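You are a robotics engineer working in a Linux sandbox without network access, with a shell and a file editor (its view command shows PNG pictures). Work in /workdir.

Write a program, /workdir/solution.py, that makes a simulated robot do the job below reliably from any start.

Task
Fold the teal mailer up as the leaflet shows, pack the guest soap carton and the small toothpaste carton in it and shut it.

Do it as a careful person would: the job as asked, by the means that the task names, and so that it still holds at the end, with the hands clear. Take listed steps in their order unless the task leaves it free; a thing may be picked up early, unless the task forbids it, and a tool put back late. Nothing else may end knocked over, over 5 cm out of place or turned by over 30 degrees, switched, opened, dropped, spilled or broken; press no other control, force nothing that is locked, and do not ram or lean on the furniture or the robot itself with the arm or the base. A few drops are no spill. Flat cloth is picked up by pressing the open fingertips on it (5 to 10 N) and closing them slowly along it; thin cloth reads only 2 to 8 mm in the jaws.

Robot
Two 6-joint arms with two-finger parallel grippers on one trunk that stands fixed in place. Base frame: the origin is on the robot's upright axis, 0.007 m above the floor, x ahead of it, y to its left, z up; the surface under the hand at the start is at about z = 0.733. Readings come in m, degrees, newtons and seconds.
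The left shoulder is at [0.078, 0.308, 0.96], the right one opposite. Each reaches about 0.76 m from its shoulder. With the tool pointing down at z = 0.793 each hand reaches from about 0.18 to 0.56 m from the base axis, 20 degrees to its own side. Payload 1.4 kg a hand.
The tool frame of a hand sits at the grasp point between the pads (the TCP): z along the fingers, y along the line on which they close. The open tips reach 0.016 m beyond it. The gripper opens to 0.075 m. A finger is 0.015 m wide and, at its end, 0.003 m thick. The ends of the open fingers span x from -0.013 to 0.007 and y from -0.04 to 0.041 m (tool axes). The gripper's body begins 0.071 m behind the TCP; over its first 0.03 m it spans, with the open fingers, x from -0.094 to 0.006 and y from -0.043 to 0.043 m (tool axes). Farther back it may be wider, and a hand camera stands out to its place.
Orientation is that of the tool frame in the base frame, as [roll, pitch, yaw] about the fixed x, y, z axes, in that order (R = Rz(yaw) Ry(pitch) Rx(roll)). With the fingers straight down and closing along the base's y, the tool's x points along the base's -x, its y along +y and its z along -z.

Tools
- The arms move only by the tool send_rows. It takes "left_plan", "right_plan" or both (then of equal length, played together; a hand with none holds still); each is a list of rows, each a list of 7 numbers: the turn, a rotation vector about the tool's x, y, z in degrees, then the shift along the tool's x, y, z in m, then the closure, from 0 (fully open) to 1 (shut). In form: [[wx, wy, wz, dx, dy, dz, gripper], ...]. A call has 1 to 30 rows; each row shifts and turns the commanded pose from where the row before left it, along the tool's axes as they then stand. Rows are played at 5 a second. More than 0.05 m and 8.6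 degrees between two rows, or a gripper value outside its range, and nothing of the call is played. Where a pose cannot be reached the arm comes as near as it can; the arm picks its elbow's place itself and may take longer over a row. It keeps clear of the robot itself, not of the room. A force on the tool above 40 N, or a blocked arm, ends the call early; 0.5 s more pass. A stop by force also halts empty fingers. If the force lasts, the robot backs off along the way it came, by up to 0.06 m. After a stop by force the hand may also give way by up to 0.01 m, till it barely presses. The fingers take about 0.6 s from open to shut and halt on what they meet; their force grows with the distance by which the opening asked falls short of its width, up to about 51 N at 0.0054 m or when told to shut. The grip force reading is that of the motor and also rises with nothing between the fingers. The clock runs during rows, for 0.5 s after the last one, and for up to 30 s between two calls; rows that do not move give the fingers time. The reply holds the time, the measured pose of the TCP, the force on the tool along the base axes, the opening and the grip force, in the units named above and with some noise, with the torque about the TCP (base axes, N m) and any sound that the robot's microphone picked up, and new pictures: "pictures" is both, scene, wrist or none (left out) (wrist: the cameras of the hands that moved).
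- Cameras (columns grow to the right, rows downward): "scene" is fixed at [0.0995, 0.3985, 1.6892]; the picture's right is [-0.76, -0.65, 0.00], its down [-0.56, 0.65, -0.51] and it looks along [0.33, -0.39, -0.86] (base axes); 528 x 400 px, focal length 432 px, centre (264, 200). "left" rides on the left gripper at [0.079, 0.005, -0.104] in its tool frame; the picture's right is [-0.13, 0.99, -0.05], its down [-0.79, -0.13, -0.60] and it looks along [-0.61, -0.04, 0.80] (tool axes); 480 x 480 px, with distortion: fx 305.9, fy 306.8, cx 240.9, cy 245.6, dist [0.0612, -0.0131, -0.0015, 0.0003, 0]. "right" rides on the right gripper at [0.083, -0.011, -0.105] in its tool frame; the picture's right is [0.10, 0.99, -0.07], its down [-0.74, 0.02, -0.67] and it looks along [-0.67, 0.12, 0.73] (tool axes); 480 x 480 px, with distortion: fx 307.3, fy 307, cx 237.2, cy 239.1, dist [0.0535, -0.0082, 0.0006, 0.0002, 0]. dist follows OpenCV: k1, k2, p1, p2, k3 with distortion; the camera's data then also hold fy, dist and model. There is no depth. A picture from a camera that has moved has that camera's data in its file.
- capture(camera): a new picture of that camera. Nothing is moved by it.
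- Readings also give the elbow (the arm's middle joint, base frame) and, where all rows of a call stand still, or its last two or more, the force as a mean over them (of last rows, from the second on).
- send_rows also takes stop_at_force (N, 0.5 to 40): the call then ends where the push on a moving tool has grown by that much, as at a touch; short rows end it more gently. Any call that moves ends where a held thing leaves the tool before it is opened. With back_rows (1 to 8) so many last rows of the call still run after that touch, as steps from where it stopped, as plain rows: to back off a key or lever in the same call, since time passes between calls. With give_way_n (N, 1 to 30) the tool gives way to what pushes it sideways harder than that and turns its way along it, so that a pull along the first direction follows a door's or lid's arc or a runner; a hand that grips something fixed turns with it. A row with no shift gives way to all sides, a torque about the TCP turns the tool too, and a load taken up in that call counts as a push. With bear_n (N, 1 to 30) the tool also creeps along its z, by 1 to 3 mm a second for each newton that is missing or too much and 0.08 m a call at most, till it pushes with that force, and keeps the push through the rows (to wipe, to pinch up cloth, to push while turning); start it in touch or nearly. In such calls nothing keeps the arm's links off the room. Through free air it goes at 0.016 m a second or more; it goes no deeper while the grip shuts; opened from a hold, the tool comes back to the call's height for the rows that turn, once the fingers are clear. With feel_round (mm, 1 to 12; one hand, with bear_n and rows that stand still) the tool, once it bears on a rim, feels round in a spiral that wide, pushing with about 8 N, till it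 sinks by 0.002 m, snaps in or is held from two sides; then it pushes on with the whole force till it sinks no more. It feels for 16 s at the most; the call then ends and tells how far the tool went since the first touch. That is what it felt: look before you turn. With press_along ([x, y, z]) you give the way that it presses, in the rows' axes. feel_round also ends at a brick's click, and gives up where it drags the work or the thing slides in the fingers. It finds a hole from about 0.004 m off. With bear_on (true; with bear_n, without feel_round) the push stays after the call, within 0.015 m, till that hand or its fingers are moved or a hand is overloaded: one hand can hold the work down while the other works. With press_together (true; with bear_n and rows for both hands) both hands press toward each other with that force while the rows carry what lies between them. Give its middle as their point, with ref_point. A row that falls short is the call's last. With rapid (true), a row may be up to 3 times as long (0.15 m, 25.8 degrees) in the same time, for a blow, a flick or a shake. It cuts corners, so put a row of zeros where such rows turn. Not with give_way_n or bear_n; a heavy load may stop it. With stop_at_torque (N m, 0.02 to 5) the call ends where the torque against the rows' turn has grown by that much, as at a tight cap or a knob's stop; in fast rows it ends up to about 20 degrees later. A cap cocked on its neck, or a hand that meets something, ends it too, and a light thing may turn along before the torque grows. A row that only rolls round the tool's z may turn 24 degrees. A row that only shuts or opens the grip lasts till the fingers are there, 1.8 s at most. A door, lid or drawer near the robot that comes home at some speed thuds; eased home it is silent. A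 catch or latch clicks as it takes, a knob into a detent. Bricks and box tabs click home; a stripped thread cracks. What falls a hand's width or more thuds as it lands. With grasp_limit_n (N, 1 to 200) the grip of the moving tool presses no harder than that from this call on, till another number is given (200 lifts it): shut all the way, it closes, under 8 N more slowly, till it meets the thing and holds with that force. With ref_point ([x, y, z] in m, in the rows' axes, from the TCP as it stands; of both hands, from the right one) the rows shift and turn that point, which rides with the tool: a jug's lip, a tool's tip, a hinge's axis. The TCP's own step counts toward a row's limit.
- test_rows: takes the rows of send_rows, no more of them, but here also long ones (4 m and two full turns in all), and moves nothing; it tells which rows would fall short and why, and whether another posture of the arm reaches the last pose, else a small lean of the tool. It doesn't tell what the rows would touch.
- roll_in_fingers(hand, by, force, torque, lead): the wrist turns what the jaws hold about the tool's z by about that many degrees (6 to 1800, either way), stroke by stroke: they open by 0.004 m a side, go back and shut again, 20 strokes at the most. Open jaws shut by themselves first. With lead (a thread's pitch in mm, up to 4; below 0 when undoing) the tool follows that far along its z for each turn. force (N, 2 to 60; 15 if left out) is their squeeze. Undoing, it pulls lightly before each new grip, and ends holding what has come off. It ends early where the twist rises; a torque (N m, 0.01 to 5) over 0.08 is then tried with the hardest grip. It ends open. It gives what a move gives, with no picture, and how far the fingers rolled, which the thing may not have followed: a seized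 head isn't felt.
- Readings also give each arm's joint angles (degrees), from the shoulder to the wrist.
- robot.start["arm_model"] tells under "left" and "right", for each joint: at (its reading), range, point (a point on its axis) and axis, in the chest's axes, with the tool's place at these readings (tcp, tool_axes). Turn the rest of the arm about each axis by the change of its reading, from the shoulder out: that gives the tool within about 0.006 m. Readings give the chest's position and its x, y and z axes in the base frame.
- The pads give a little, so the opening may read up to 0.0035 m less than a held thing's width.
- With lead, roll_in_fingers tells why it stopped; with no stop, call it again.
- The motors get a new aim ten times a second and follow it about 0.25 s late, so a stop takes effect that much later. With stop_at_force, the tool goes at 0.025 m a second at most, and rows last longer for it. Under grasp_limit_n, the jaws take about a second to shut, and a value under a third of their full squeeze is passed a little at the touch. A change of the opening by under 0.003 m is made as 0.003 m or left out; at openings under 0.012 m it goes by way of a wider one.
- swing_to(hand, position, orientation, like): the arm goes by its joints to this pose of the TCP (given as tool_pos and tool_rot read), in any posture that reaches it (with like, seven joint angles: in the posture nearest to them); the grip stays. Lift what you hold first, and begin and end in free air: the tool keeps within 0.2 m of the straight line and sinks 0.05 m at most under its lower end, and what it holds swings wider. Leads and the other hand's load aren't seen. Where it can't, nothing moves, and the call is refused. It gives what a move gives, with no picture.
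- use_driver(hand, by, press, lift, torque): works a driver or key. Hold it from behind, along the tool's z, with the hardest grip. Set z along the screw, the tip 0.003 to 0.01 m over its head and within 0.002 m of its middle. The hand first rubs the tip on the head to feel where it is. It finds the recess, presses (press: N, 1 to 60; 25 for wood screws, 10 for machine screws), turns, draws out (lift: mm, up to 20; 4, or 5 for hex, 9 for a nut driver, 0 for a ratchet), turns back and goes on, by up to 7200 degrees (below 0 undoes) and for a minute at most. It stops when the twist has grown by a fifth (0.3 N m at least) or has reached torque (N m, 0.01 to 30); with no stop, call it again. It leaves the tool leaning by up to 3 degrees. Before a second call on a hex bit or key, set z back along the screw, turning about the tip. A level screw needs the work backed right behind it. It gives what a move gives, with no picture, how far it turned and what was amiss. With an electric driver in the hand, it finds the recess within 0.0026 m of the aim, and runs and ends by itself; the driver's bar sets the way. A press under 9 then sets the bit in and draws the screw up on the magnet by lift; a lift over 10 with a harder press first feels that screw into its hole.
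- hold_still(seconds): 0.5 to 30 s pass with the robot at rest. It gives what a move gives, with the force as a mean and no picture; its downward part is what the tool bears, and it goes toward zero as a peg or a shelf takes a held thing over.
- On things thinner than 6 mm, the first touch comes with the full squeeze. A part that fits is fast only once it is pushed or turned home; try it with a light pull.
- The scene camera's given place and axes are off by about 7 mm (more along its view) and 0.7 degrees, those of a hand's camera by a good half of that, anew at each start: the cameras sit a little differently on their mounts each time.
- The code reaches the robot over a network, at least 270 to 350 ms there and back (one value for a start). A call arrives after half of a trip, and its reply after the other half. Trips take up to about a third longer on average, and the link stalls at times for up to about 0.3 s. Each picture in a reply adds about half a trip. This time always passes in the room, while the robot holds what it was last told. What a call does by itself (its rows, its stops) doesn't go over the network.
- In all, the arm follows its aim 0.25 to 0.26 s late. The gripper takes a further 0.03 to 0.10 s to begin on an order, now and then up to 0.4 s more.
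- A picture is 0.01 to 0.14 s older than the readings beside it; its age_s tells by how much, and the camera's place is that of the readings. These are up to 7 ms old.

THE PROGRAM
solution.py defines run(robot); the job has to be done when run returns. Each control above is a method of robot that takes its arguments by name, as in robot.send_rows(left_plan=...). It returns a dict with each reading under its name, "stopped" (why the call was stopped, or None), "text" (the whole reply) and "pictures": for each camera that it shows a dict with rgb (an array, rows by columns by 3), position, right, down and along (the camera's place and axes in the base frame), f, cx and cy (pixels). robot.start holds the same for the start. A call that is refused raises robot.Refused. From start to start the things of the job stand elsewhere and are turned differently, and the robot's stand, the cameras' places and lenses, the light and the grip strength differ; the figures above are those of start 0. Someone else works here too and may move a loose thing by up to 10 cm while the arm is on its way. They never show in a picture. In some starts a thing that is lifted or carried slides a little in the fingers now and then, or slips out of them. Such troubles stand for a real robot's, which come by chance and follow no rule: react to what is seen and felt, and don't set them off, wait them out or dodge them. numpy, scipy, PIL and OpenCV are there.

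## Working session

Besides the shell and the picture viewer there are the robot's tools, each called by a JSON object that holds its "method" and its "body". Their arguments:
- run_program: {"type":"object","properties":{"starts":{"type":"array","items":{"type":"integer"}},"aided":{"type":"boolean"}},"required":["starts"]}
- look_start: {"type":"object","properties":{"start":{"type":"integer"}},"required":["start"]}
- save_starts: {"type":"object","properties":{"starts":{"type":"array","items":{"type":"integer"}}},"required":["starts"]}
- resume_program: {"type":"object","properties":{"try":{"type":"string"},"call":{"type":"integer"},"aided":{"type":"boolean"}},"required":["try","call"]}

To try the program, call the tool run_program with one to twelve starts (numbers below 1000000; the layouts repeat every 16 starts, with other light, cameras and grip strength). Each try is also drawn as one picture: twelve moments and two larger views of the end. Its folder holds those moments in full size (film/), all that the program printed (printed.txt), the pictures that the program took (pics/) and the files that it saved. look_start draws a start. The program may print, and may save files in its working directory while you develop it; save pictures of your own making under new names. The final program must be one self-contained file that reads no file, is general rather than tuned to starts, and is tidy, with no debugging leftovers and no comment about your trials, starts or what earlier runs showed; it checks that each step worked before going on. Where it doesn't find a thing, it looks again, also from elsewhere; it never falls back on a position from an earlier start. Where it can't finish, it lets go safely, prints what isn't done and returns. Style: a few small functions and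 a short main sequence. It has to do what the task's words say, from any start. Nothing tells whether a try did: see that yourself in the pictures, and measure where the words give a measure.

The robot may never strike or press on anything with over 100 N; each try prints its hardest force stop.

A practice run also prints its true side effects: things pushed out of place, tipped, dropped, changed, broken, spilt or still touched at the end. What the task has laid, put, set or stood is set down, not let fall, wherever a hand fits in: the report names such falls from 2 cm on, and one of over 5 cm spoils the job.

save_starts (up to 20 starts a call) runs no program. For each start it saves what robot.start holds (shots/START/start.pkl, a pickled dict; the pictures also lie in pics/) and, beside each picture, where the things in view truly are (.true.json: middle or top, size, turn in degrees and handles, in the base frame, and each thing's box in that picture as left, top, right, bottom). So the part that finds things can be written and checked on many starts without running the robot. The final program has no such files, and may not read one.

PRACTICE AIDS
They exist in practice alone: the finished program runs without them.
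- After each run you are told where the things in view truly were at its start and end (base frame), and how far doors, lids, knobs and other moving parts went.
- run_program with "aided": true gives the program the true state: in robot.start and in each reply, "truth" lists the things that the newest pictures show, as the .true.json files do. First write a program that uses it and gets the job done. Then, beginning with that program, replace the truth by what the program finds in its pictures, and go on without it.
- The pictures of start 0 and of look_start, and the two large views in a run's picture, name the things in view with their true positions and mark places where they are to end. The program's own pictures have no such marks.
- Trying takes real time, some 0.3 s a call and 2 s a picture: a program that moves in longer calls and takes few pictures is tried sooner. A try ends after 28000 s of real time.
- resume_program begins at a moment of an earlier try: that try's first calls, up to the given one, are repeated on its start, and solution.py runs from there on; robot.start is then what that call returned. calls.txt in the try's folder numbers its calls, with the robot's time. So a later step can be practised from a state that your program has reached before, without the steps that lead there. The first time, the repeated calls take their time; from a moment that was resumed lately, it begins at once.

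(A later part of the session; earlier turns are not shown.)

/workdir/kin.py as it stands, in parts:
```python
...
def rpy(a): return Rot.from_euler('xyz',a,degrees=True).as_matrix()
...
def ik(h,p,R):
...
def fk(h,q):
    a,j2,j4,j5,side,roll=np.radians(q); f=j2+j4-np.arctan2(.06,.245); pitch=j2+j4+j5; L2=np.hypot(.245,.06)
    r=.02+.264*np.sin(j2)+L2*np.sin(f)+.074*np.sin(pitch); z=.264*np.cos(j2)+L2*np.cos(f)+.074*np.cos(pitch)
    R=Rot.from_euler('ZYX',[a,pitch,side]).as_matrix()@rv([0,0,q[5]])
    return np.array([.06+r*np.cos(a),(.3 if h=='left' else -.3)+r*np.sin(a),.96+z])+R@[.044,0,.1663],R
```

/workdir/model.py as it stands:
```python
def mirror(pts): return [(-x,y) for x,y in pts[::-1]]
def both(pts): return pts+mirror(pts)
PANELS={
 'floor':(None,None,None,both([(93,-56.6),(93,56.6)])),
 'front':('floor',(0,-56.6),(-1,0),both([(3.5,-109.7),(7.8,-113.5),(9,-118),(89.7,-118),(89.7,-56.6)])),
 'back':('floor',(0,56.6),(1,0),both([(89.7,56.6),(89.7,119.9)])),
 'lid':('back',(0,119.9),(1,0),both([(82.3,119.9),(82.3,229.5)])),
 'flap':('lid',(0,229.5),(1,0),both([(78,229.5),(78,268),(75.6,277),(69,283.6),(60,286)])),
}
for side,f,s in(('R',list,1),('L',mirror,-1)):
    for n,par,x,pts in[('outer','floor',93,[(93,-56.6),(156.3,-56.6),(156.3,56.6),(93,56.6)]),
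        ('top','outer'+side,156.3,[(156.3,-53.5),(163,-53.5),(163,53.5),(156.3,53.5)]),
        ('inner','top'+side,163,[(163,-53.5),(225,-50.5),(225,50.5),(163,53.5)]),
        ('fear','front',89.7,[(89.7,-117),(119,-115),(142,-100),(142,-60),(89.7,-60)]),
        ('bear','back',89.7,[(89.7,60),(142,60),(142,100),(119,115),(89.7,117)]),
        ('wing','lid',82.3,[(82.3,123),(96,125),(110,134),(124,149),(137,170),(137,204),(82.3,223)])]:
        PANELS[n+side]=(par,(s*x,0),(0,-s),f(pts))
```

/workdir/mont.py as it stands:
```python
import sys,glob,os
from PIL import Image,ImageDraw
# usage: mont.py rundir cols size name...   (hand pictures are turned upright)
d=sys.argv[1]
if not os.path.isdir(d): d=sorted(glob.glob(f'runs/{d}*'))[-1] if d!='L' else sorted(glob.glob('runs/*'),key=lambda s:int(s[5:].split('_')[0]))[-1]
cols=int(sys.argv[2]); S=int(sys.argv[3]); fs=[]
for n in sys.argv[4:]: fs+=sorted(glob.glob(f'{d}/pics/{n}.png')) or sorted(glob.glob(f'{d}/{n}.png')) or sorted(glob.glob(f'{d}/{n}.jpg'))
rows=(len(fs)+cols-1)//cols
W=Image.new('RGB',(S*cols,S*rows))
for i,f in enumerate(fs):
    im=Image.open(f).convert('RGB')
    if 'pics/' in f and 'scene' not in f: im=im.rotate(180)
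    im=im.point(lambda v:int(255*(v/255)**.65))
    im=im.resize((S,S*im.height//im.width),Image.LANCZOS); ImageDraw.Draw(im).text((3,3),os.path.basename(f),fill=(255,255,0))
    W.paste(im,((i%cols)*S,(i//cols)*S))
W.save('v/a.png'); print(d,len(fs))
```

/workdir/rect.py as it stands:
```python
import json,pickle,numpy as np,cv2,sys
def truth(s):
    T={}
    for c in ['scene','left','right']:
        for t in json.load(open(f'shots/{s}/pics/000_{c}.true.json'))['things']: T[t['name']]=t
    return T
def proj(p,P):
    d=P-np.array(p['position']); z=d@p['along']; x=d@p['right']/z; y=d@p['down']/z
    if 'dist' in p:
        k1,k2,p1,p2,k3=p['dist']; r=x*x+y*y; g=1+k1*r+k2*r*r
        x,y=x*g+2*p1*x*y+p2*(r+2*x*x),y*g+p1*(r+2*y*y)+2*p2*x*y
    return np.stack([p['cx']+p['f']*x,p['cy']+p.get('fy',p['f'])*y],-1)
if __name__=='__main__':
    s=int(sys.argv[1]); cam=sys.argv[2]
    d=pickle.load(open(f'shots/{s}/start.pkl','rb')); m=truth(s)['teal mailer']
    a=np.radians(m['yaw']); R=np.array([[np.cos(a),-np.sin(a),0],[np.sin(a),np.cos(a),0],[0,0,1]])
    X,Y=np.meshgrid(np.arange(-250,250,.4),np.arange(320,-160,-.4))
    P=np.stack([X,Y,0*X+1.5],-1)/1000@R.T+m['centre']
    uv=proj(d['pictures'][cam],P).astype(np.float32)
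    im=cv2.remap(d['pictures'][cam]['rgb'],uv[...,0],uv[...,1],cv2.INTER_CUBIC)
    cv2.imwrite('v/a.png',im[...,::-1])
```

View /workdir/v/a.png

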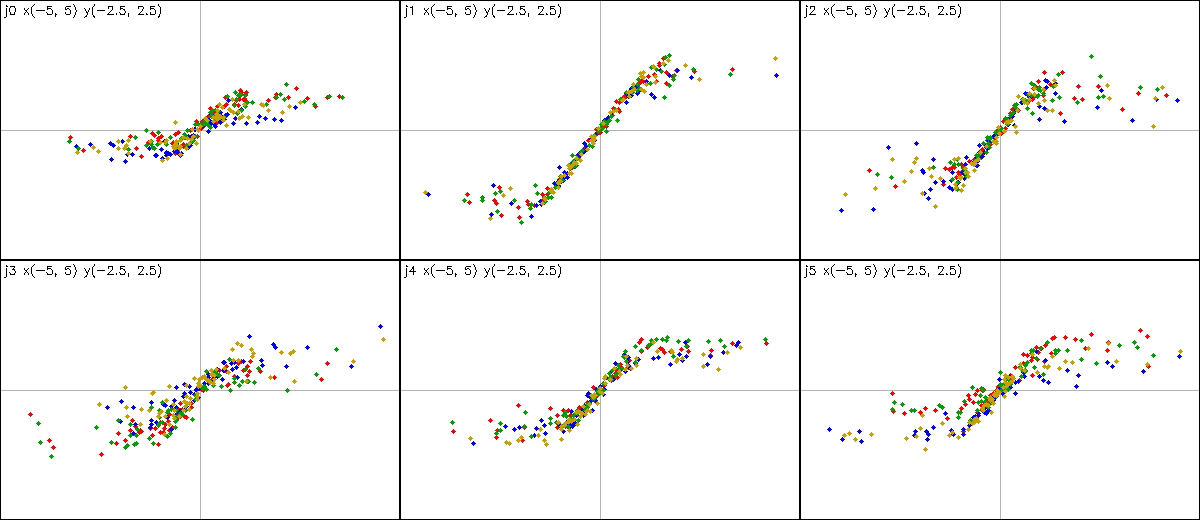

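```bash
cd /workdir; cat >> kin.py <<'E'
def jac(h,q):
    p,R=fk(h,q); J=[]
    for d in np.eye(6)*.01:
        p2,R2=fk(h,q+d); J.append(np.r_[p2-p,Rot.from_matrix(R2@R.T).as_rotvec()]/np.radians(.01))
    return np.array(J).T
E
python3 -c "
from kin import *
for s in(13,8):
  for i,h in enumerate(('left','right')):
    d=np.load(f'runs/005_start{s}/d.npy')[:,i]
    tau=np.array([jac(h,r[1]).T@r[2] for r in d]); e=d[:,0]-d[:,1]
    o=[np.polyfit(e[:,j],tau[:,j],1) for j in range(6)]
    print(s,h,'kp',np.round([-np.degrees(a[0]) for a in o],1),'off',np.round([-a[1]/a[0] for a in o],2),'res',np.round([np.std(tau[:,j]-np.polyval(o[j],e[:,j]))/abs(o[j][0]) for j in range(6)],2))
    import pickle
    st=pickle.load(open(f'shots/{s}/start.pkl','rb')); p,R=np.array(st[h+'_tool_pos']),rpy(st[h+'_tool_rot']); print(st[h+'_tool_rot'],st[h+'_force'],st[h+'_ft_torque'])
"
```

```text
13 left kp [22.2  4.3 51.8  7.6  2.7  3.1] off [ 0.19 -0.02  0.02 -0.33  0.04  0.27] res [0.44 4.65 0.45 3.81 2.37 0.69]
[179.2, 0.4, -179.3] [0.0, 0.2, 0.9] [0.02, 0.03, 0.02]
13 right kp [24.9  3.  42.9  7.2  2.6  3.8] off [-0.16  2.08 -0.04  0.35  0.42 -0.3 ] res [0.34 6.63 0.65 3.84 2.43 0.59]
[-179.3, -0.1, -179.8] [-0.5, -0.5, 1.1] [-0.02, 0.0, 0.0]
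8 left kp [13.4  4.2 51.3  6.   3.7  3.6] off [ 0.1   1.05  0.05 -0.99  0.23  0.01] res [0.69 4.63 0.42 4.82 1.53 0.66]
[179.4, -0.4, -179.5] [0.5, 0.0, 0.5] [0.01, 0.01, -0.01]
8 right kp [20.  -1.4 52.2 -4.6  2.4  2.8] off [ 0.   -4.51 -0.19  0.32  0.07 -0.23] res [ 0.44 14.9   0.52  6.52  2.49  0.77]
[-179.8, -0.1, -179.0] [-0.8, 0.4, 0.6] [0.0, 0.01, -0.01]
```

```bash
cd /workdir; cat > t3.py <<'E'
import pickle,sys
from kin import *
from rect import proj
from scipy.optimize import least_squares
from scipy.ndimage import map_coordinates,gaussian_filter
def local(pic,p,R):
    q=dict(pic)
    for k in('right','down','along'): q[k]=R.T@pic[k]
    q['position']=R.T@(pic['position']-p); return q
def tipedges(w,g):
    P=[];I=[]
    for s in(1,-1):
        c=np.array([(-4+g[0]-21-g[1],w/2,-7),(-4+g[0],w/2,16),(6,w/2,16),(6,w/2+2+g[2],16),(6.3,w/2+7.5+g[3],-7)])*[1,s,1]/1000
        for (a,b),ts in zip(zip(c,c[1:]),[np.linspace(.1,.9,6),[.3,.6],[.3,.5,.7],np.linspace(.1,.8,8)]):
            for t in ts: P.append(a+(b-a)*t); I.append((b-a)*s)
    return np.array(P),np.array(I)
def fit(q,w,g):
    P,T=tipedges(w,g); x=np.zeros(3); im=gaussian_filter(q['rgb'][...,1].astype(float),.6)
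    for rng in(20,14,8,4,3):
        u=proj(q,P+x/1000); t=proj(q,P+x/1000+T*.01)-u; t/=np.linalg.norm(t,axis=1)[:,None]; n=np.c_[t[:,1],-t[:,0]]
        s=np.arange(-rng-1,rng+1.1,.25); S=u[:,None]+n[:,None]*s[:,None]
        r=map_coordinates(im,[S[...,1],S[...,0]],order=1); gr=r[:,8:]-r[:,:-8]
        tgt=u+n*s[4:-4][gr.argmax(1)][:,None]
        o=least_squares(lambda x:np.r_[((proj(q,P+x/1000)-tgt)*n).sum(1),x/4],x,loss='cauchy',f_scale=max(.7,rng/4)); x=o.x
    return x,np.median(abs(o.fun)),tgt,n
if __name__=='__main__':
  Q=[]
  for s in range(16):
    d=pickle.load(open(f'shots/{s}/start.pkl','rb'))
    for h in('left','right'): Q.append((s,h,local(d['pictures'][h],np.array(d[h+'_tool_pos']),rpy(d[h+'_tool_rot'])),d[h+'_gripper_width']*1000))
  g=np.zeros(4)
  for it in range(3):
    F=[fit(q,w,g) for s,h,q,w in Q]; ok=[i for i,f in enumerate(F) if f[1]<.6]
    o=least_squares(lambda v:np.concatenate([((proj(Q[i][2],tipedges(Q[i][3],v[:4])[0]+v[4+3*k:7+3*k]/1000)-F[i][2])*F[i][3]).sum(1) for k,i in enumerate(ok)]+[v[4:]/10]),np.r_[g,np.ravel([F[i][0] for i in ok])],loss='cauchy',f_scale=.5); g=o.x[:4]
    print(g,len(ok),o.x[4:].reshape(-1,3).mean(0),o.x[4:].reshape(-1,3).std(0))
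  ims=[]
  for (s,h,q,w),f in zip(Q,F):
    if s in(13,) : print(s,h,f[0],f[1],q['position'],q['f'])
    u=proj(q,tipedges(w,g)[0]+f[0]/1000); c=u[25].astype(int)-[20,15]
    im=cv2.resize(q['rgb'][c[1]:c[1]+60,c[0]:c[0]+50],None,fx=3,fy=3,interpolation=cv2.INTER_CUBIC)
    for p in u: cv2.circle(im,tuple(np.int32((p-c+.5)*3)),1,(255,0,0),-1)
    ims.append(im)
  print(np.round([f[1] for f in F],2)); print(np.round([q[2]['f'] for q in Q])); P=np.array([np.r_[q[2]['position'],q[2]['along']] for q in Q]); print(P.min(0),P.max(0))
  cv2.imwrite('v/a.png',np.vstack([np.hstack(ims[i:i+8]) for i in range(0,32,8)])[...,::-1])
E
python3 t3.py
```

```text
[-1.3683 -2.7797  0.8701 -0.9129] 32 [-0.267  -0.2534 -1.0986] [2.9313 2.6165 3.3373]
[-1.4285 -2.3653  0.692  -0.9592] 32 [-0.1015 -0.2525 -1.1989] [2.9126 2.6144 3.2945]
[-1.5176 -2.6586  0.7003 -0.9435] 32 [-0.1276 -0.2531 -1.1411] [2.9123 2.6119 3.2852]
13 left [-1.8872 -4.3117  2.3661] 0.18534597605104697 [ 0.0794  0.0107 -0.105 ] 318.4
13 right [ 2.1835 -0.891  -9.1313] 0.2371923943114967 [ 0.0856 -0.0029 -0.107 ] 284.3
[0.24 0.2  0.24 0.27 0.24 0.25 0.25 0.19 0.18 0.05 0.25 0.24 0.22 0.24 0.21 0.22 0.26 0.24 0.24 0.21 0.22 0.04 0.24 0.22 0.25 0.02 0.19 0.24 0.23 0.24 0.23 0.24]
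[306. 307. 315. 326. 298. 284. 271. 306. 282. 307. 311. 291. 315. 277. 273. 314. 258. 320. 290. 303. 273. 302. 307. 281. 309. 259. 318. 284. 281. 304. 254. 298.]
[ 0.0764 -0.0133 -0.1097 -0.6752 -0.1194  0.7331] [ 0.0893  0.0128 -0.1026 -0.5417  0.118   0.8406]
```

View /workdir/v/a.png

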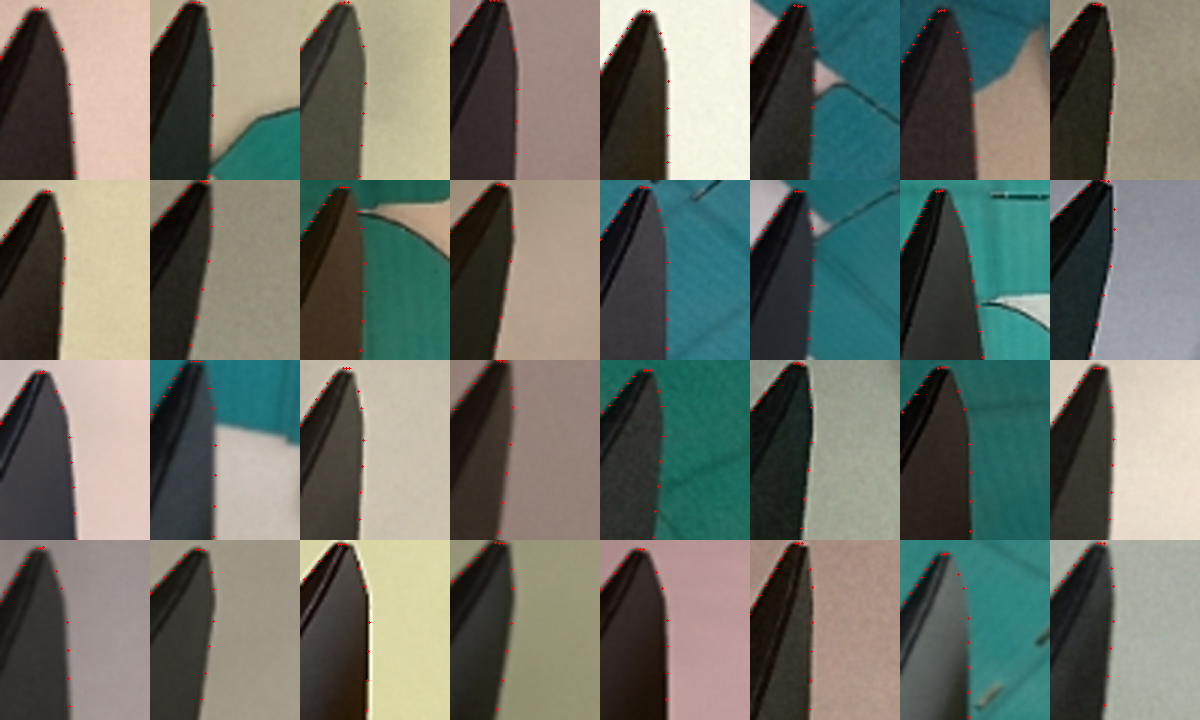

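```bash
cd /workdir; python3 - <<'E'
import re
s=open('model.py').read()
s=s.replace("[(93,-56.6),(156.3,-56.6),(156.3,56.6),(93,56.6)]","[(93,-58),(158.5,-58),(158.5,58),(93,58)]").replace("(142,-100),(142,-60),(89.7,-60)","(143.5,-99),(143.5,-63),(140,-60),(89.7,-60)").replace("(142,60),(142,100)","(140,60),(143.5,63),(143.5,99)").replace("(78,268),(75.6,277),(69,283.6),(60,286)","(77,267),(74,277),(67,284),(57,286.5)")
open('model.py','w').write(s)
E
python3 t2.py >/dev/null; cat > t4.py <<'E'
import pickle
from kin import *
from scipy.optimize import least_squares
C=pickle.load(open('cal13.pkl','rb'))
tip={'left':np.array([-1.89,-4.31,2.37]),'right':np.array([2.18,-.89,-9.13])}
np.set_printoptions(precision=1)
for h in tip:
    D=[]
    for hh,r,x,obs in C:
        if hh!=h: continue
        p,R=np.array(r[h+'_tool_pos']),rpy(r[h+'_tool_rot']); q=ik(h,p,R)[0]
        e=np.r_[x[3:]+R@tip[h],x[:3]]; D.append((q,R,e)); print(h,q,e)
    for name in('joints','joints+tool','joints+world','rot only+world'):
        def f(v):
            o=[]
            for q,R,e in D:
                d=jac(h,q)@np.radians(v[:6]); d=np.r_[d[:3]*1000,np.degrees(d[3:])]
                if 'rot' in name: d[:3]=0
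                if 'tool' in name: d[:3]+=R@v[6:9]
                if 'world' in name: d[:3]+=v[6:9]
                o.append((d-e)*[1,1,1,3,3,3])
            return np.r_[np.ravel(o),v[:6]/3,v[6:]/10]
        o=least_squares(f,np.zeros(9)); print(name,o.x,o.fun[:-9].reshape(-1,6).std(0))
E
python3 t4.py
```

```text
left [-35.4  35.   85.3  59.7   0.6  53.9] [-0.8 -0.2  0.7  0.5 -2.5  1.2]
left [-29.6  35.   98.9  45.2   0.5  60.1] [-0.9 -1.8  1.6  0.9 -2.6  0.8]
left [-43.9  34.6  99.2  47.3   0.7 -13.4] [ 2.1 -1.6 -3.   0.6 -2.8  1.1]
left [-46.   33.8  81.7  66.1   0.6 -45.7] [ 2.1 -2.  -4.1  0.4 -2.7  0.9]
left [-30.   57.6  47.   74.5   0.3 -30.4] [-1.2 -2.4 -1.6  0.8 -2.6  0.7]
left [-32.1  25.  116.4  10.7   5.5  10.2] [-1.1  1.2  1.9  0.5 -1.7  1.8]
left [-32.5  39.4  87.3  52.5  -0.5 -61.4] [ 0.1 -1.6 -2.4  1.  -3.   0.5]
joints [-0.9 -1.2  2.1 -2.5 -2.2 -1.8  0.   0.   0. ] [1.7 1.2 0.8 0.7 0.5 0.7]
joints+tool [-1.  -1.2  2.1 -2.5 -2.2 -1.8 -0.1  0.5  0.2] [1.7 1.2 0.8 0.7 0.5 0.7]
joints+world [-0.2 -0.8  1.  -1.8 -2.2 -1.  -5.7 -2.6 -2.1] [1.3 1.1 0.8 0.5 0.7 0.7]
rot only+world [-0.4 -0.6 -0.6 -0.6 -2.2 -1.3  0.  -1.2 -1. ] [1.4 1.2 2.2 0.6 0.6 0.7]
right [ 23.1  27.5  99.6  54.    0.4 -66.4] [-2.5 -1.3 -0.3  0.6 -0.8 -1.4]
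right [ 15.7  28.5 110.3  40.4   0.4 -74. ] [-1.9 -1.2  1.1  0.8 -0.7 -1.3]
right [ 31.6  23.8 115.4  41.3   0.1   1. ] [ 1.8  2.9 -1.1  0.3 -0.8 -1.6]
right [ 34.9  19.5 102.   59.8  -0.   34.3] [ 0.7 -1.8 -0.1  0.4 -0.7 -1.4]
right [19.2 45.5 69.4 64.3  0.3 19.6] [-1.1 -0.2  2.2  0.5 -0.7 -1.2]
right [ 20.7  61.   47.6  70.8   0.3 -23.4] [-0.6 -2.4  1.4  0.3 -0.7 -1.8]
right [ 17.9  17.6 126.3  10.3 -12.5 -23.8] [-2.5 -2.1  1.3  0.9 -0.2 -0.7]
right [ 25.7  54.8  66.5  76.8   5.6 -18.6] [-0.2 -0.8 -2.2  0.6 -1.9 -1.8]
right [ 19.8  33.5 100.1  47.6   0.2  48.9] [-0.2 -1.1  0.4  0.3 -0.8 -1. ]
joints [-0.3 -0.9  1.3 -1.3 -0.2  1.1  0.   0.   0. ] [1.4 1.5 1.  0.7 1.  0.9]
joints+tool [-0.3 -1.   1.3 -1.2 -0.2  1.1 -0.1  0.3  0.2] [1.4 1.5 1.  0.6 1.  0.9]
joints+world [-0.5 -0.6  0.2 -0.5 -0.2  0.9 -3.7  0.2 -2.6] [1.2 1.2 0.9 0.7 1.  0.9]
rot only+world [ 0.4 -0.3 -0.3 -0.3 -0.2  1.9 -0.7 -0.9  0.3] [1.4 1.5 1.3 0.8 0.8 0.9]
```

```bash
cd /workdir; mkdir -p src; cat > src/a_motion.py <<'E'
"""Fold the teal mailer, pack the soap and the toothpaste, and shut the lid.

Lengths are in mm and angles in degrees. A pose is a 4 x 4 matrix; a hand's pose is that of its fingertips.
The box frame sits in the middle of the mailer's floor: x to its right wall, y to its back wall, z up.
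"""
import cv2
import numpy as np
from scipy.ndimage import map_coordinates
from scipy.spatial.transform import Rotation

HANDS = ('left', 'right')
SIGN = {'left': -1, 'right': 1}


class Trouble(Exception):
    """A step could not be done."""


# ---------------------------------------------------------------- geometry

def unit(v):
    v = np.asarray(v, float)
    return v / np.maximum(np.linalg.norm(v, axis=-1, keepdims=True), 1e-9)


def cos(a):
    return np.cos(np.radians(a))


def sin(a):
    return np.sin(np.radians(a))


def turn(rotvec):
    return cv2.Rodrigues(np.radians(np.asarray(rotvec, float)))[0]


def rotvec(rot):
    return Rotation.from_matrix(rot).as_rotvec(degrees=True)


def pose(pos=(0, 0, 0), rot=np.eye(3)):
    T = np.eye(4)
    T[:3, :3], T[:3, 3] = rot, pos
    return T


def inverse(T):
    return pose(-T[:3, 3] @ T[:3, :3], T[:3, :3].T)


def apply(T, points):
    return np.asarray(points, float) @ T[:3, :3].T + T[:3, 3]


def about(point, rot):
    return pose(point - rot @ point, rot)


def blend(A, B, t):
    return pose(A[:3, 3] + t * (B - A)[:3, 3], A[:3, :3] @ turn(t * rotvec(A[:3, :3].T @ B[:3, :3])))


def aim(heading, lean=0, roll=0):
    """Fingers down, then leaned to point toward the heading. With no roll the camera looks that way too."""
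    return turn([0, 0, heading]) @ turn([0, 180 - lean, 0]) @ turn([0, 0, roll])


# ---------------------------------------------------------------- arm kinematics

UPPER_ARM, FOREARM, ELBOW_BEND, WRIST_LINK = 264, 252.24, 13.76, 74
WRIST_TO_TIP, TIP_TO_TCP = np.array([45, 0, 182.3]), pose([-1, 0, -16])
JOINT_FRICTION = np.array([.5, 1.25, .8, .7, .8, .7])
FULL_OPEN = 75


def shoulder(hand):
    return np.array([60, -300 * SIGN[hand], 960])


def forward(hand, q):
    slopes = np.array([q[1], q[1] + q[2] - ELBOW_BEND, q[1] + q[2] + q[3]])
    links = np.array([UPPER_ARM, FOREARM, WRIST_LINK])
    out, up = 20 + links @ sin(slopes), links @ cos(slopes)
    rot = turn([0, 0, q[0]]) @ turn([0, slopes[2], 0]) @ turn([q[4], 0, 0]) @ turn([0, 0, q[5]])
    return pose(shoulder(hand) + [out * cos(q[0]), out * sin(q[0]), up] + rot @ WRIST_TO_TIP, rot)


def joints(hand, T):
    """The joint angles for a pose, and about how many degrees are left to the nearest limit."""
    wrist = T[:3, 3] - T[:3, :3] @ WRIST_TO_TIP - shoulder(hand)
    yaw = np.arctan2(wrist[1], wrist[0])
    M = turn([0, 0, -np.degrees(yaw)]) @ T[:3, :3]
    pitch = np.arctan2(M[0, 2], M[2, 2]) % (2 * np.pi)
    out, up = np.hypot(*wrist[:2]) - 20 - WRIST_LINK * np.sin(pitch), wrist[2] - WRIST_LINK * np.cos(pitch)
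    span = np.hypot(out, up)
    bend = np.arccos(np.clip((span ** 2 - UPPER_ARM ** 2 - FOREARM ** 2) / (2 * UPPER_ARM * FOREARM), -1, 1))
    lift = np.arctan2(out, up) - np.arctan2(FOREARM * np.sin(bend), UPPER_ARM + FOREARM * np.cos(bend))
    elbow = bend + np.radians(ELBOW_BEND)
    q = np.degrees([yaw, lift, elbow, pitch - lift - elbow, -np.arcsin(np.clip(M[1, 2], -1, 1)),
                    np.arctan2(M[1, 0], M[1, 1])])
    return q, min((UPPER_ARM + FOREARM - span) / 2, *(np.array([140, 118, 175, 88, 88, 118]) - abs(q)))


class Arms:
    """Both arms: paths of the fingertips, with the joints' offsets and friction made up for."""

    def __init__(self, robot):
        self.robot, self.reply = robot, robot.start
        self.offset = {h: np.zeros(6) for h in HANDS}
        self.command = {h: self.reading(h) for h in HANDS}
        self.goal = dict(self.command)
        self.gap = {h: FULL_OPEN for h in HANDS}
        self.lead = {h: np.zeros(6) for h in HANDS}

    def reading(self, hand):
        rot = Rotation.from_euler('xyz', self.reply[hand + '_tool_rot'], degrees=True).as_matrix()
        return pose(np.array(self.reply[hand + '_tool_pos']) * 1000, rot) @ inverse(TIP_TO_TCP)

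    def where(self, hand):
        return forward(hand, joints(hand, self.reading(hand))[0] + self.offset[hand])

    def width(self, hand):
        return self.reply[hand + '_gripper_width'] * 1000

    def swing(self, hand, T):
        """Set the command outright to a pose given as the motors read it."""
        tcp = T @ TIP_TO_TCP
        angles = Rotation.from_matrix(tcp[:3, :3]).as_euler('xyz', degrees=True)
        self.reply = self.robot.swing_to(hand=hand, position=(tcp[:3, 3] / 1000).tolist(), orientation=angles.tolist())
        self.command[hand], self.lead[hand] = T, np.zeros(6)
        self.goal[hand] = forward(hand, joints(hand, T)[0] + self.offset[hand])

    def row(self, hand, T, gap):
        """The row that takes the hand on to a pose: each joint's command leads it by its friction."""
        q, room = joints(hand, T)
        if room < 2:
            raise Trouble(f'the {hand} hand cannot reach {T[:3, 3].round()} {q.round()}')
        self.lead[hand] = np.clip(self.lead[hand] + (q - joints(hand, self.goal[hand])[0]) / .1, -1, 1)
        command = forward(hand, q - self.offset[hand] + self.lead[hand] * JOINT_FRICTION)
        step = inverse(self.command[hand] @ TIP_TO_TCP) @ command @ TIP_TO_TCP
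        self.goal[hand], self.command[hand], self.gap[hand] = T, command, gap
        return [*rotvec(step[:3, :3]).tolist(), *(step[:3, 3] / 1000).tolist(), float(1 - gap / FULL_OPEN)]

    def play(self, rows, **options):
        for i in range(0, len(next(iter(rows.values()))), 30):
            plans = {h + '_plan': r[i:i + 30] for h, r in rows.items()}
            self.reply = self.robot.send_rows(pictures='none', **plans, **options)
            if self.reply['stopped'] or 'short' in self.reply['text']:
                raise Trouble(f"a move ended early: {self.reply['stopped']}")

    def move(self, paths, speed=100, gaps=None, rest=1, **options):
        """Lead the hands through their lists of poses together, at so many mm a second."""
        paths = {h: np.reshape(p, (-1, 4, 4)) for h, p in paths.items()}
        gaps = {**self.gap, **(gaps or {})}
        rows = {h: [] for h in paths}
        for i in range(max(map(len, paths.values()))):
            legs = {h: (self.goal[h], p[min(i, len(p) - 1)]) for h, p in paths.items()}
            n = max(max(np.linalg.norm((B - A)[:3, 3]) * 5 / speed, np.linalg.norm(rotvec(A[:3, :3].T @ B[:3, :3])) / 4, 1)
                    for A, B in legs.values())
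            for t in np.linspace(0, 1, int(np.ceil(n)) + 1)[1:]:
                for h, (A, B) in legs.items():
                    rows[h].append(self.row(h, blend(A, B, t), gaps[h]))
        self.play({h: r + [[0.] * 6 + r[-1][6:]] * rest for h, r in rows.items()}, **options)

E
cat > src/dev.py <<'E'

# ======== development harness
import pickle, os, glob, time, traceback
np.set_printoptions(precision=1, suppress=True, linewidth=200)
SHORT={'front wall':'front','back wall':'back','lid':'lid','tuck flap':'flap'}
for s_,S_ in(('right','R'),('left','L')):
    for a_,b_ in(('outer wall','outer'),('wall top','top'),('inner wall','inner'),('front ear','fear'),('back ear','bear'),('lid wing','wing')): SHORT[f'{s_} {a_}']=b_+S_
class Spy:
    def __init__(s,robot,n=0):
        s.r=robot; s.start=robot.start; s.Refused=robot.Refused; s.n=n; s.last=robot.start
    def __getattr__(s,name):
        if name.startswith('__'): raise AttributeError(name)
        def f(**kw):
            s.n+=1
            r=getattr(s.r,name)(**kw)
            if name!='test_rows':
                s.last=r
                ex=[l for l in r['text'].split('\n') if l and not l.startswith(('clock','left_','left j','right_','right j','chest','pictures'))]
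                if ex or r.get('stopped'): print(f'   [{s.n}] TEXT',ex,r.get('stopped'))
            return r
        return f
def things(spy): return {t['name']:t for t in spy.last.get('truth',[])}
def true_angles(spy): return {SHORT[n[12:]]:t['now'] for n,t in things(spy).items() if 'now' in t}
def true_box(spy):
    m=things(spy).get('teal mailer')
    return m and pose(np.array(m['centre'])*1000,turn([0,0,m['yaw']]))
def show(arms,B,tag,pics=('scene',),hands=HANDS):
    spy=arms.robot
    for c in pics:
        r=spy.capture(camera=c); im=r['pictures'][c]['rgb']
        cv2.imwrite(f'{spy.n:04d}_{tag}_{c}.jpg',(im if c=='scene' else im[::-1,::-1])[...,::-1])
    m=things(spy).get('teal mailer',{})
    print(f'[{spy.n}]',tag,*[f"{h[0]} {apply(inverse(B),arms.where(h)[:3,3])} e{(arms.where(h)-arms.goal[h])[:3,3]@B[:3,:3]} F{np.array(arms.reply[h+'_force'])@B[:3,:3]} w{arms.width(h):.1f}" for h in hands],m.get('centre'),m.get('yaw'),m.get('tilt'),' '.join(f'{k}={v:.0f}' for k,v in sorted(true_angles(spy).items()) if abs(v)>.5))
E
cat > e4.py <<'E'
def run(robot):
    arms=Arms(Spy(robot))
    arms.offset={'left':np.array([-0.9,-1.2,2.1,-2.5,-2.2,-1.8]),'right':np.array([-0.3,-0.9,1.3,-1.3,-0.2,1.1])}
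    B=pose([405,-54.3,738.2],turn([0,0,-95.4]))
    for h in HANDS: arms.swing(h,arms.reading(h))
    P=lambda p,R:B@pose(p,R)
    RL=aim(20,25); RR=aim(180,35,0)
    arms.move({'left':P([-40,0,60],RL),'right':P([245,0,40],RR)},gaps={'left':60,'right':0}); show(arms,B,'a')
    for z in(20,10,5,2,0,-2,-5,-10,-15):
        arms.move({'left':P([-40,0,z+5],RL),'right':P([245,0,z],RR)},speed=30); show(arms,B,f'z{z}',())
    arms.move({'right':P([245,0,0],RR)},speed=30); show(arms,B,'b',('right',))
    for x in(232,226,222,218):
        arms.move({'right':P([x,0,0],RR)},speed=20); show(arms,B,f'x{x}',(),['right'])
    show(arms,B,'c',('right','scene'))
    for a in(5,10,20,40,60):
        arms.move({'right':P([163+55*cos(a),0,55*sin(a)],RR)},speed=20); show(arms,B,f'a{a}',('scene',),['right'])
    show(arms,B,'d',('right','left'))
    arms.move({'right':P([240,0,90],RR)},speed=40); show(arms,B,'e',('scene',),['right'])
E
cat > mk.sh <<'E'
#!/bin/sh
cat src/[a-c]_*.py src/dev.py "$1" > solution.py; python3 -c "import solution"
E
chmod +x mk.sh; ./mk.sh e4.py
```

```text
(no output)
```

{"method": "run_program", "body": {"starts": [13], "aided": true}}

```text
start 13: the program ran to its end; ended at 47 s after 35 calls; force stops 0; side effects: gift box is still touched; picture: runs/006_start13/film.png
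truly, at the start (base frame, m): teal mailer middle [0.405, -0.054, 0.738], turned -95.0 degrees; guest soap carton middle [0.573, 0.145, 0.746], turned 154.0 degrees; teal mailer inside top [0.409, -0.055, 0.74], turned -95.0 degrees; small toothpaste carton middle [0.376, -0.484, 0.746], turned -82.0 degrees; teal mailer right inner wall middle [0.387, -0.248, 0.738], turned to 0.0 degrees (shut 90.0, open 0.0); teal mailer right front ear middle [0.308, -0.161, 0.738], turned to -0.0 degrees (shut 90.0, open 0.0); teal mailer right wall top middle [0.39, -0.214, 0.738], turned to 0.0 degrees (shut 90.0, open 0.0); teal mailer right outer wall middle [0.393, -0.179, 0.738], turned to -0.0 degrees (shut 90.0, open 0.0); teal mailer right back ear middle [0.48, -0.177, 0.738], turned to 0.0 degrees (shut 90.0, open 0.0); teal mailer front wall middle [0.317, -0.046, 0.738], turned to 0.0 degrees (shut 90.0, open 0.0); teal mailer back wall middle [0.493, -0.063, 0.738], turned to -0.0 degrees (shut 90.0, open 0.0); teal mailer right lid wing middle [0.569, -0.175, 0.738], turned to 0.0 degrees (shut 90.0, open 0.0); teal mailer left front ear middle [0.329, 0.068, 0.738], turned to -0.0 degrees (shut 90.0, open 0.0); teal mailer lid middle [0.579, -0.071, 0.738], turned to -0.0 degrees (shut 90.0, open 0.0); teal mailer left inner wall middle [0.423, 0.139, 0.738], turned to 0.0 degrees (shut 90.0, open 0.0); teal mailer left outer wall middle [0.416, 0.07, 0.738], turned to -0.0 degrees (shut 90.0, open 0.0)
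truly, at the end (base frame, m): teal mailer middle [0.405, -0.055, 0.738], turned -95.0 degrees; guest soap carton middle [0.573, 0.145, 0.746], turned 154.0 degrees; teal mailer inside top [0.409, -0.055, 0.74], turned -95.0 degrees; small toothpaste carton middle [0.376, -0.484, 0.746], turned -82.0 degrees; teal mailer left outer wall middle [0.417, 0.07, 0.738], turned to 0.0 degrees (shut 90.0, open 0.0); teal mailer front wall middle [0.318, -0.046, 0.739], turned to 0.0 degrees (shut 90.0, open 0.0); teal mailer back wall middle [0.493, -0.063, 0.738], turned to -0.0 degrees (shut 90.0, open 0.0); teal mailer left front ear middle [0.329, 0.068, 0.739], turned to 0.0 degrees (shut 90.0, open 0.0); teal mailer left back ear middle [0.502, 0.052, 0.738], turned to 0.0 degrees (shut 90.0, open 0.0); teal mailer left wall top middle [0.42, 0.105, 0.738], turned to -0.0 degrees (shut 90.0, open 0.0); teal mailer right inner wall middle [0.387, -0.248, 0.738], turned to 0.0 degrees (shut 90.0, open 0.0); teal mailer right wall top middle [0.39, -0.214, 0.739], turned to -0.0 degrees (shut 90.0, open 0.0); teal mailer left inner wall middle [0.423, 0.139, 0.738], turned to -0.0 degrees (shut 90.0, open 0.0); teal mailer right outer wall middle [0.393, -0.179, 0.739], turned to 0.0 degrees (shut 90.0, open 0.0); teal mailer right front ear middle [0.308, -0.161, 0.739], turned to 0.0 degrees (shut 90.0, open 0.0); teal mailer lid middle [0.579, -0.071, 0.738], turned to -0.0 degrees (shut 90.0, open 0.0)
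truly, parts that move: teal mailer right inner wall turns from 90 (shut) to 0 (open) degrees: 0 at the start, 0 to 0 on the way, 0 at the end; teal mailer right front ear turns from 90 (shut) to 0 (open) degrees: -0 at the start, -0 to -0 on the way, 0 at the end; teal mailer right wall top turns from 90 (shut) to 0 (open) degrees: 0 at the start, 0 to 0 on the way, -0 at the end; teal mailer right outer wall turns from 90 (shut) to 0 (open) degrees: -0 at the start, -0 to -0 on the way, 0 at the end; teal mailer right back ear turns from 90 (shut) to 0 (open) degrees: 0 at the start, 0 to 0 on the way, 0 at the end; teal mailer front wall turns from 90 (shut) to 0 (open) degrees: 0 at the start, 0 to 0 on the way, 0 at the end; teal mailer back wall turns from 90 (shut) to 0 (open) degrees: -0 at the start, -0 to -0 on the way, -0 at the end; teal mailer right lid wing turns from 90 (shut) to 0 (open) degrees: 0 at the start, 0 to 0 on the way, 0 at the end
.738] -95.0 0 
[10] z-2 l [-38.3  -1.9   4.9] e[ 1.7 -1.9  1.9] F[0.2 0.1 2.8] w60.0 r [245.8  -1.3   1. ] e[ 0.8 -1.3  3. ] F[ 0.5 -1.1  5.7] w0.0 [0.405, -0.054, 0.738] -95.0 0 
[11] z-5 l [-38.2  -1.8   4.7] e[ 1.8 -1.8  4.7] F[-0.5  0.5  3.4] w60.0 r [245.1  -1.7   1. ] e[ 0.1 -1.7  6. ] F[ 2.3 -0.7  7.9] w0.0 [0.405, -0.054, 0.738] -95.0 0 
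[12] z-10 l [-38.2  -1.9   4.3] e[ 1.8 -1.9  9.3] F[-1.7 -0.9  6.9] w60.0 r [244.7  -1.7   0.8] e[-0.3 -1.7 10.8] F[ 2.3 -1.3 11.7] w0.0 [0.405, -0.054, 0.738] -95.0 0 
[13] z-15 l [-38.2  -1.9   4. ] e[ 1.8 -1.9 14. ] F[-3.1 -1.6  8.8] w60.0 r [244.5  -1.7   0.4] e[-0.5 -1.7 15.4] F[ 3.9 -2.8 15.7] w0.0 [0.405, -0.054, 0.738] -95.0 0 
   [15] TEXT ['taken'] None
[15] b l [-38.2  -2.    4. ] e[ 1.8 -2.  14. ] F[-3.6 -3.3 10.9] w60.0 r [245.6   2.1   3.3] e[0.6 2.1 3.3] F[ 0.8  0.1 -1.9] w0.0 [0.405, -0.054, 0.738] -95.0 0 
[16] x232 r [231.    1.    1.6] e[-1.   1.   1.6] F[ 1.8  1.8 -0.2] w0.0 [0.405, -0.054, 0.738] -95.0 0 
[17] x226 r [227.4   1.2   1.7] e[1.4 1.2 1.7] F[2.3 1.8 0.5] w0.0 [0.405, -0.054, 0.738] -95.0 0 
[18] x222 r [224.2   1.6   1.7] e[2.2 1.6 1.7] F[4.5 2.4 1.7] w0.0 [0.405, -0.054, 0.738] -95.0 0 
[19] x218 r [222.2   1.8   1.4] e[4.2 1.8 1.4] F[3.9 1.9 1. ] w0.0 [0.405, -0.054, 0.738] -95.0 0 
   [20] TEXT ['taken'] None
   [21] TEXT ['taken'] None
[21] c l [-38.1  -2.    4. ] e[ 1.9 -2.  14. ] F[-3.2 -1.7 10.2] w60.0 r [222.2   1.8   1.4] e[4.2 1.8 1.4] F[3.9 1.9 1. ] w0.0 [0.405, -0.054, 0.738] -95.0 0 
   [23] TEXT ['taken'] None
[23] a5 r [219.4  -1.3   4. ] e[ 1.7 -1.3 -0.8] F[ 1.4  0.9 -1.2] w0.0 [0.405, -0.054, 0.738] -95.0 0 
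   [25] TEXT ['taken'] None
[25] a10 r [216.1  -0.9   9. ] e[-1.1 -0.9 -0.5] F[ 0.3 -0.3 -1.8] w0.0 [0.405, -0.054, 0.738] -95.0 0 
   [27] TEXT ['taken'] None
[27] a20 r [213.9  -1.1  18.8] e[-0.8 -1.1 -0. ] F[ 1.1  0.2 -1.9] w0.0 [0.405, -0.055, 0.738] -95.0 0 
   [29] TEXT ['taken'] None
[29] a40 r [204.7  -1.2  34.5] e[-0.4 -1.2 -0.9] F[ 0.3 -0.2 -2.1] w0.0 [0.405, -0.055, 0.738] -95.0 0 
   [31] TEXT ['taken'] None
[31] a60 r [189.6  -0.6  48.1] e[-0.9 -0.6  0.5] F[ 0.4 -0.9 -2.7] w0.0 [0.405, -0.055, 0.738] -95.0 0 
   [32] TEXT ['taken'] None
   [33] TEXT ['taken'] None
[33] d l [-38.  -2.   4.] e[ 2. -2. 14.] F[-3.6 -1.7  9.8] w60.0 r [189.6  -0.6  48.1] e[-0.9 -0.6  0.5] F[ 0.4 -0.9 -2.7] w0.0 [0.405, -0.055, 0.738] -95.0 0 
   [35] TEXT ['taken'] None
[35] e r [241.3  -1.2  89.3] e[ 1.3 -1.2 -0.7] F[-0.4 -0.5 -1.9] w0.0 [0.405, -0.055, 0.738] -95.0 0
```

```bash
cd /workdir; sed -i "s/'chest','pictures'/'chest','pictures','taken'/" src/dev.py; head -9 runs/006_start13/printed.txt | cut -c1-150; python3 mont.py L 3 480 '*_c_right' '*_d_left' '*_c_scene'
```

```text
   [4] TEXT ['taken'] None
[4] a l [-38.5  -1.6  59.3] e[ 1.5 -1.6 -0.7] F[-2.6 -3.8  0.2] w60.0 r [246.1  -2.2  38.3] e[ 1.1 -2.2 -1.7] F[-1.  -2.6  1.3] w0.0 [0.405, -0.054, 0
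[5] z20 l [-38.9  -2.4  24.2] e[ 1.1 -2.4 -0.8] F[ 0.2 -0.1  0.9] w60.0 r [246.2  -1.4  17. ] e[ 1.2 -1.4 -3. ] F[-0.2  0.2  0.6] w0.0 [0.405, -0.054,
[6] z10 l [-38.2  -2.   14.3] e[ 1.8 -2.  -0.7] F[-0.1 -0.5  1.7] w60.0 r [246.   -1.6   7.7] e[ 1.  -1.6 -2.3] F[-0.6 -0.6  1.9] w0.0 [0.405, -0.054,
[7] z5 l [-38.8  -2.6   9.3] e[ 1.2 -2.6 -0.7] F[-0.2  0.6  1.4] w60.0 r [246.2  -1.9   2.6] e[ 1.2 -1.9 -2.4] F[-0.6  0.1  2.2] w0.0 [0.405, -0.054, 
[8] z2 l [-38.5  -2.2   6.6] e[ 1.5 -2.2 -0.4] F[ 0.5 -0.1  1.6] w60.0 r [246.1  -1.4   1.2] e[ 1.1 -1.4 -0.8] F[-0.7 -0.5  4.4] w0.0 [0.405, -0.054, 
[9] z0 l [-38.4  -2.    5.1] e[ 1.6 -2.   0.1] F[0.2 0.5 1.4] w60.0 r [246.1  -1.3   1.1] e[ 1.1 -1.3  1.1] F[0.4 0.4 4.2] w0.0 [0.405, -0.054, 0.738]
[10] z-2 l [-38.3  -1.9   4.9] e[ 1.7 -1.9  1.9] F[0.2 0.1 2.8] w60.0 r [245.8  -1.3   1. ] e[ 0.8 -1.3  3. ] F[ 0.5 -1.1  5.7] w0.0 [0.405, -0.054, 0
[11] z-5 l [-38.2  -1.8   4.7] e[ 1.8 -1.8  4.7] F[-0.5  0.5  3.4] w60.0 r [245.1  -1.7   1. ] e[ 0.1 -1.7  6. ] F[ 2.3 -0.7  7.9] w0.0 [0.405, -0.054
runs/006_start13 3
```

View /workdir/v/a.png

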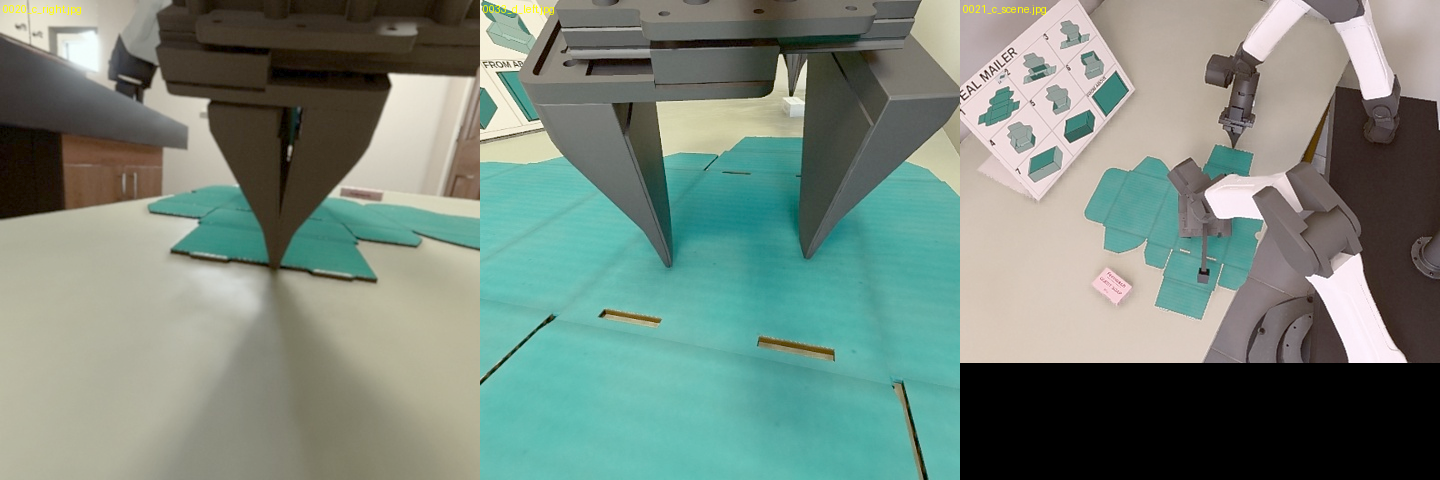

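```bash
cd /workdir; cat > e4.py <<'E'
def run(robot):
    arms=Arms(Spy(robot))
    arms.offset={'left':np.array([-0.9,-1.2,2.1,-2.5,-2.2,-1.8]),'right':np.array([-0.3,-0.9,1.3,-1.3,-0.2,1.1])}
    B=pose([405,-54.3,738.2],turn([0,0,-95.4]))
    for h in HANDS: arms.swing(h,arms.reading(h))
    P=lambda p,R:B@pose(p,R)
    G=30
    F=lambda p,R:B@pose(p,R)@pose([0,G/2*np.sign(R[2,1]),0])
    RL=aim(20,25); RR=aim(180,30,90); print(RR[:,0])
    arms.move({'left':P([-50,0,60],RL),'right':F([245,0,40],RR)},gaps={'left':60,'right':G})
    for z in(10,2,0,-2,-4):
        arms.move({'left':P([-50,0,z-6],RL),'right':F([240,0,z],RR)},speed=30); show(arms,B,f'z{z}',(),['right'])
    print('finger offset',RR[:,1]*G/2)
    for x in(230,225,220,215):
        arms.move({'right':F([x,0,-2],RR)},speed=20); show(arms,B,f'x{x}',('scene',),['right'])
    show(arms,B,'c',('right',),[])
    for a in(5,10,20,40,60):
        arms.move({'right':F([163+52*cos(a),0,52*sin(a)],RR)},speed=20); show(arms,B,f'a{a}',('right',),['right'])
    show(arms,B,'d',('scene','left'),[])
    arms.move({'right':F([240,0,110],RR)},speed=40); show(arms,B,'e',('scene',),['right'])
E
./mk.sh e4.py
```

```text
(no output)
```

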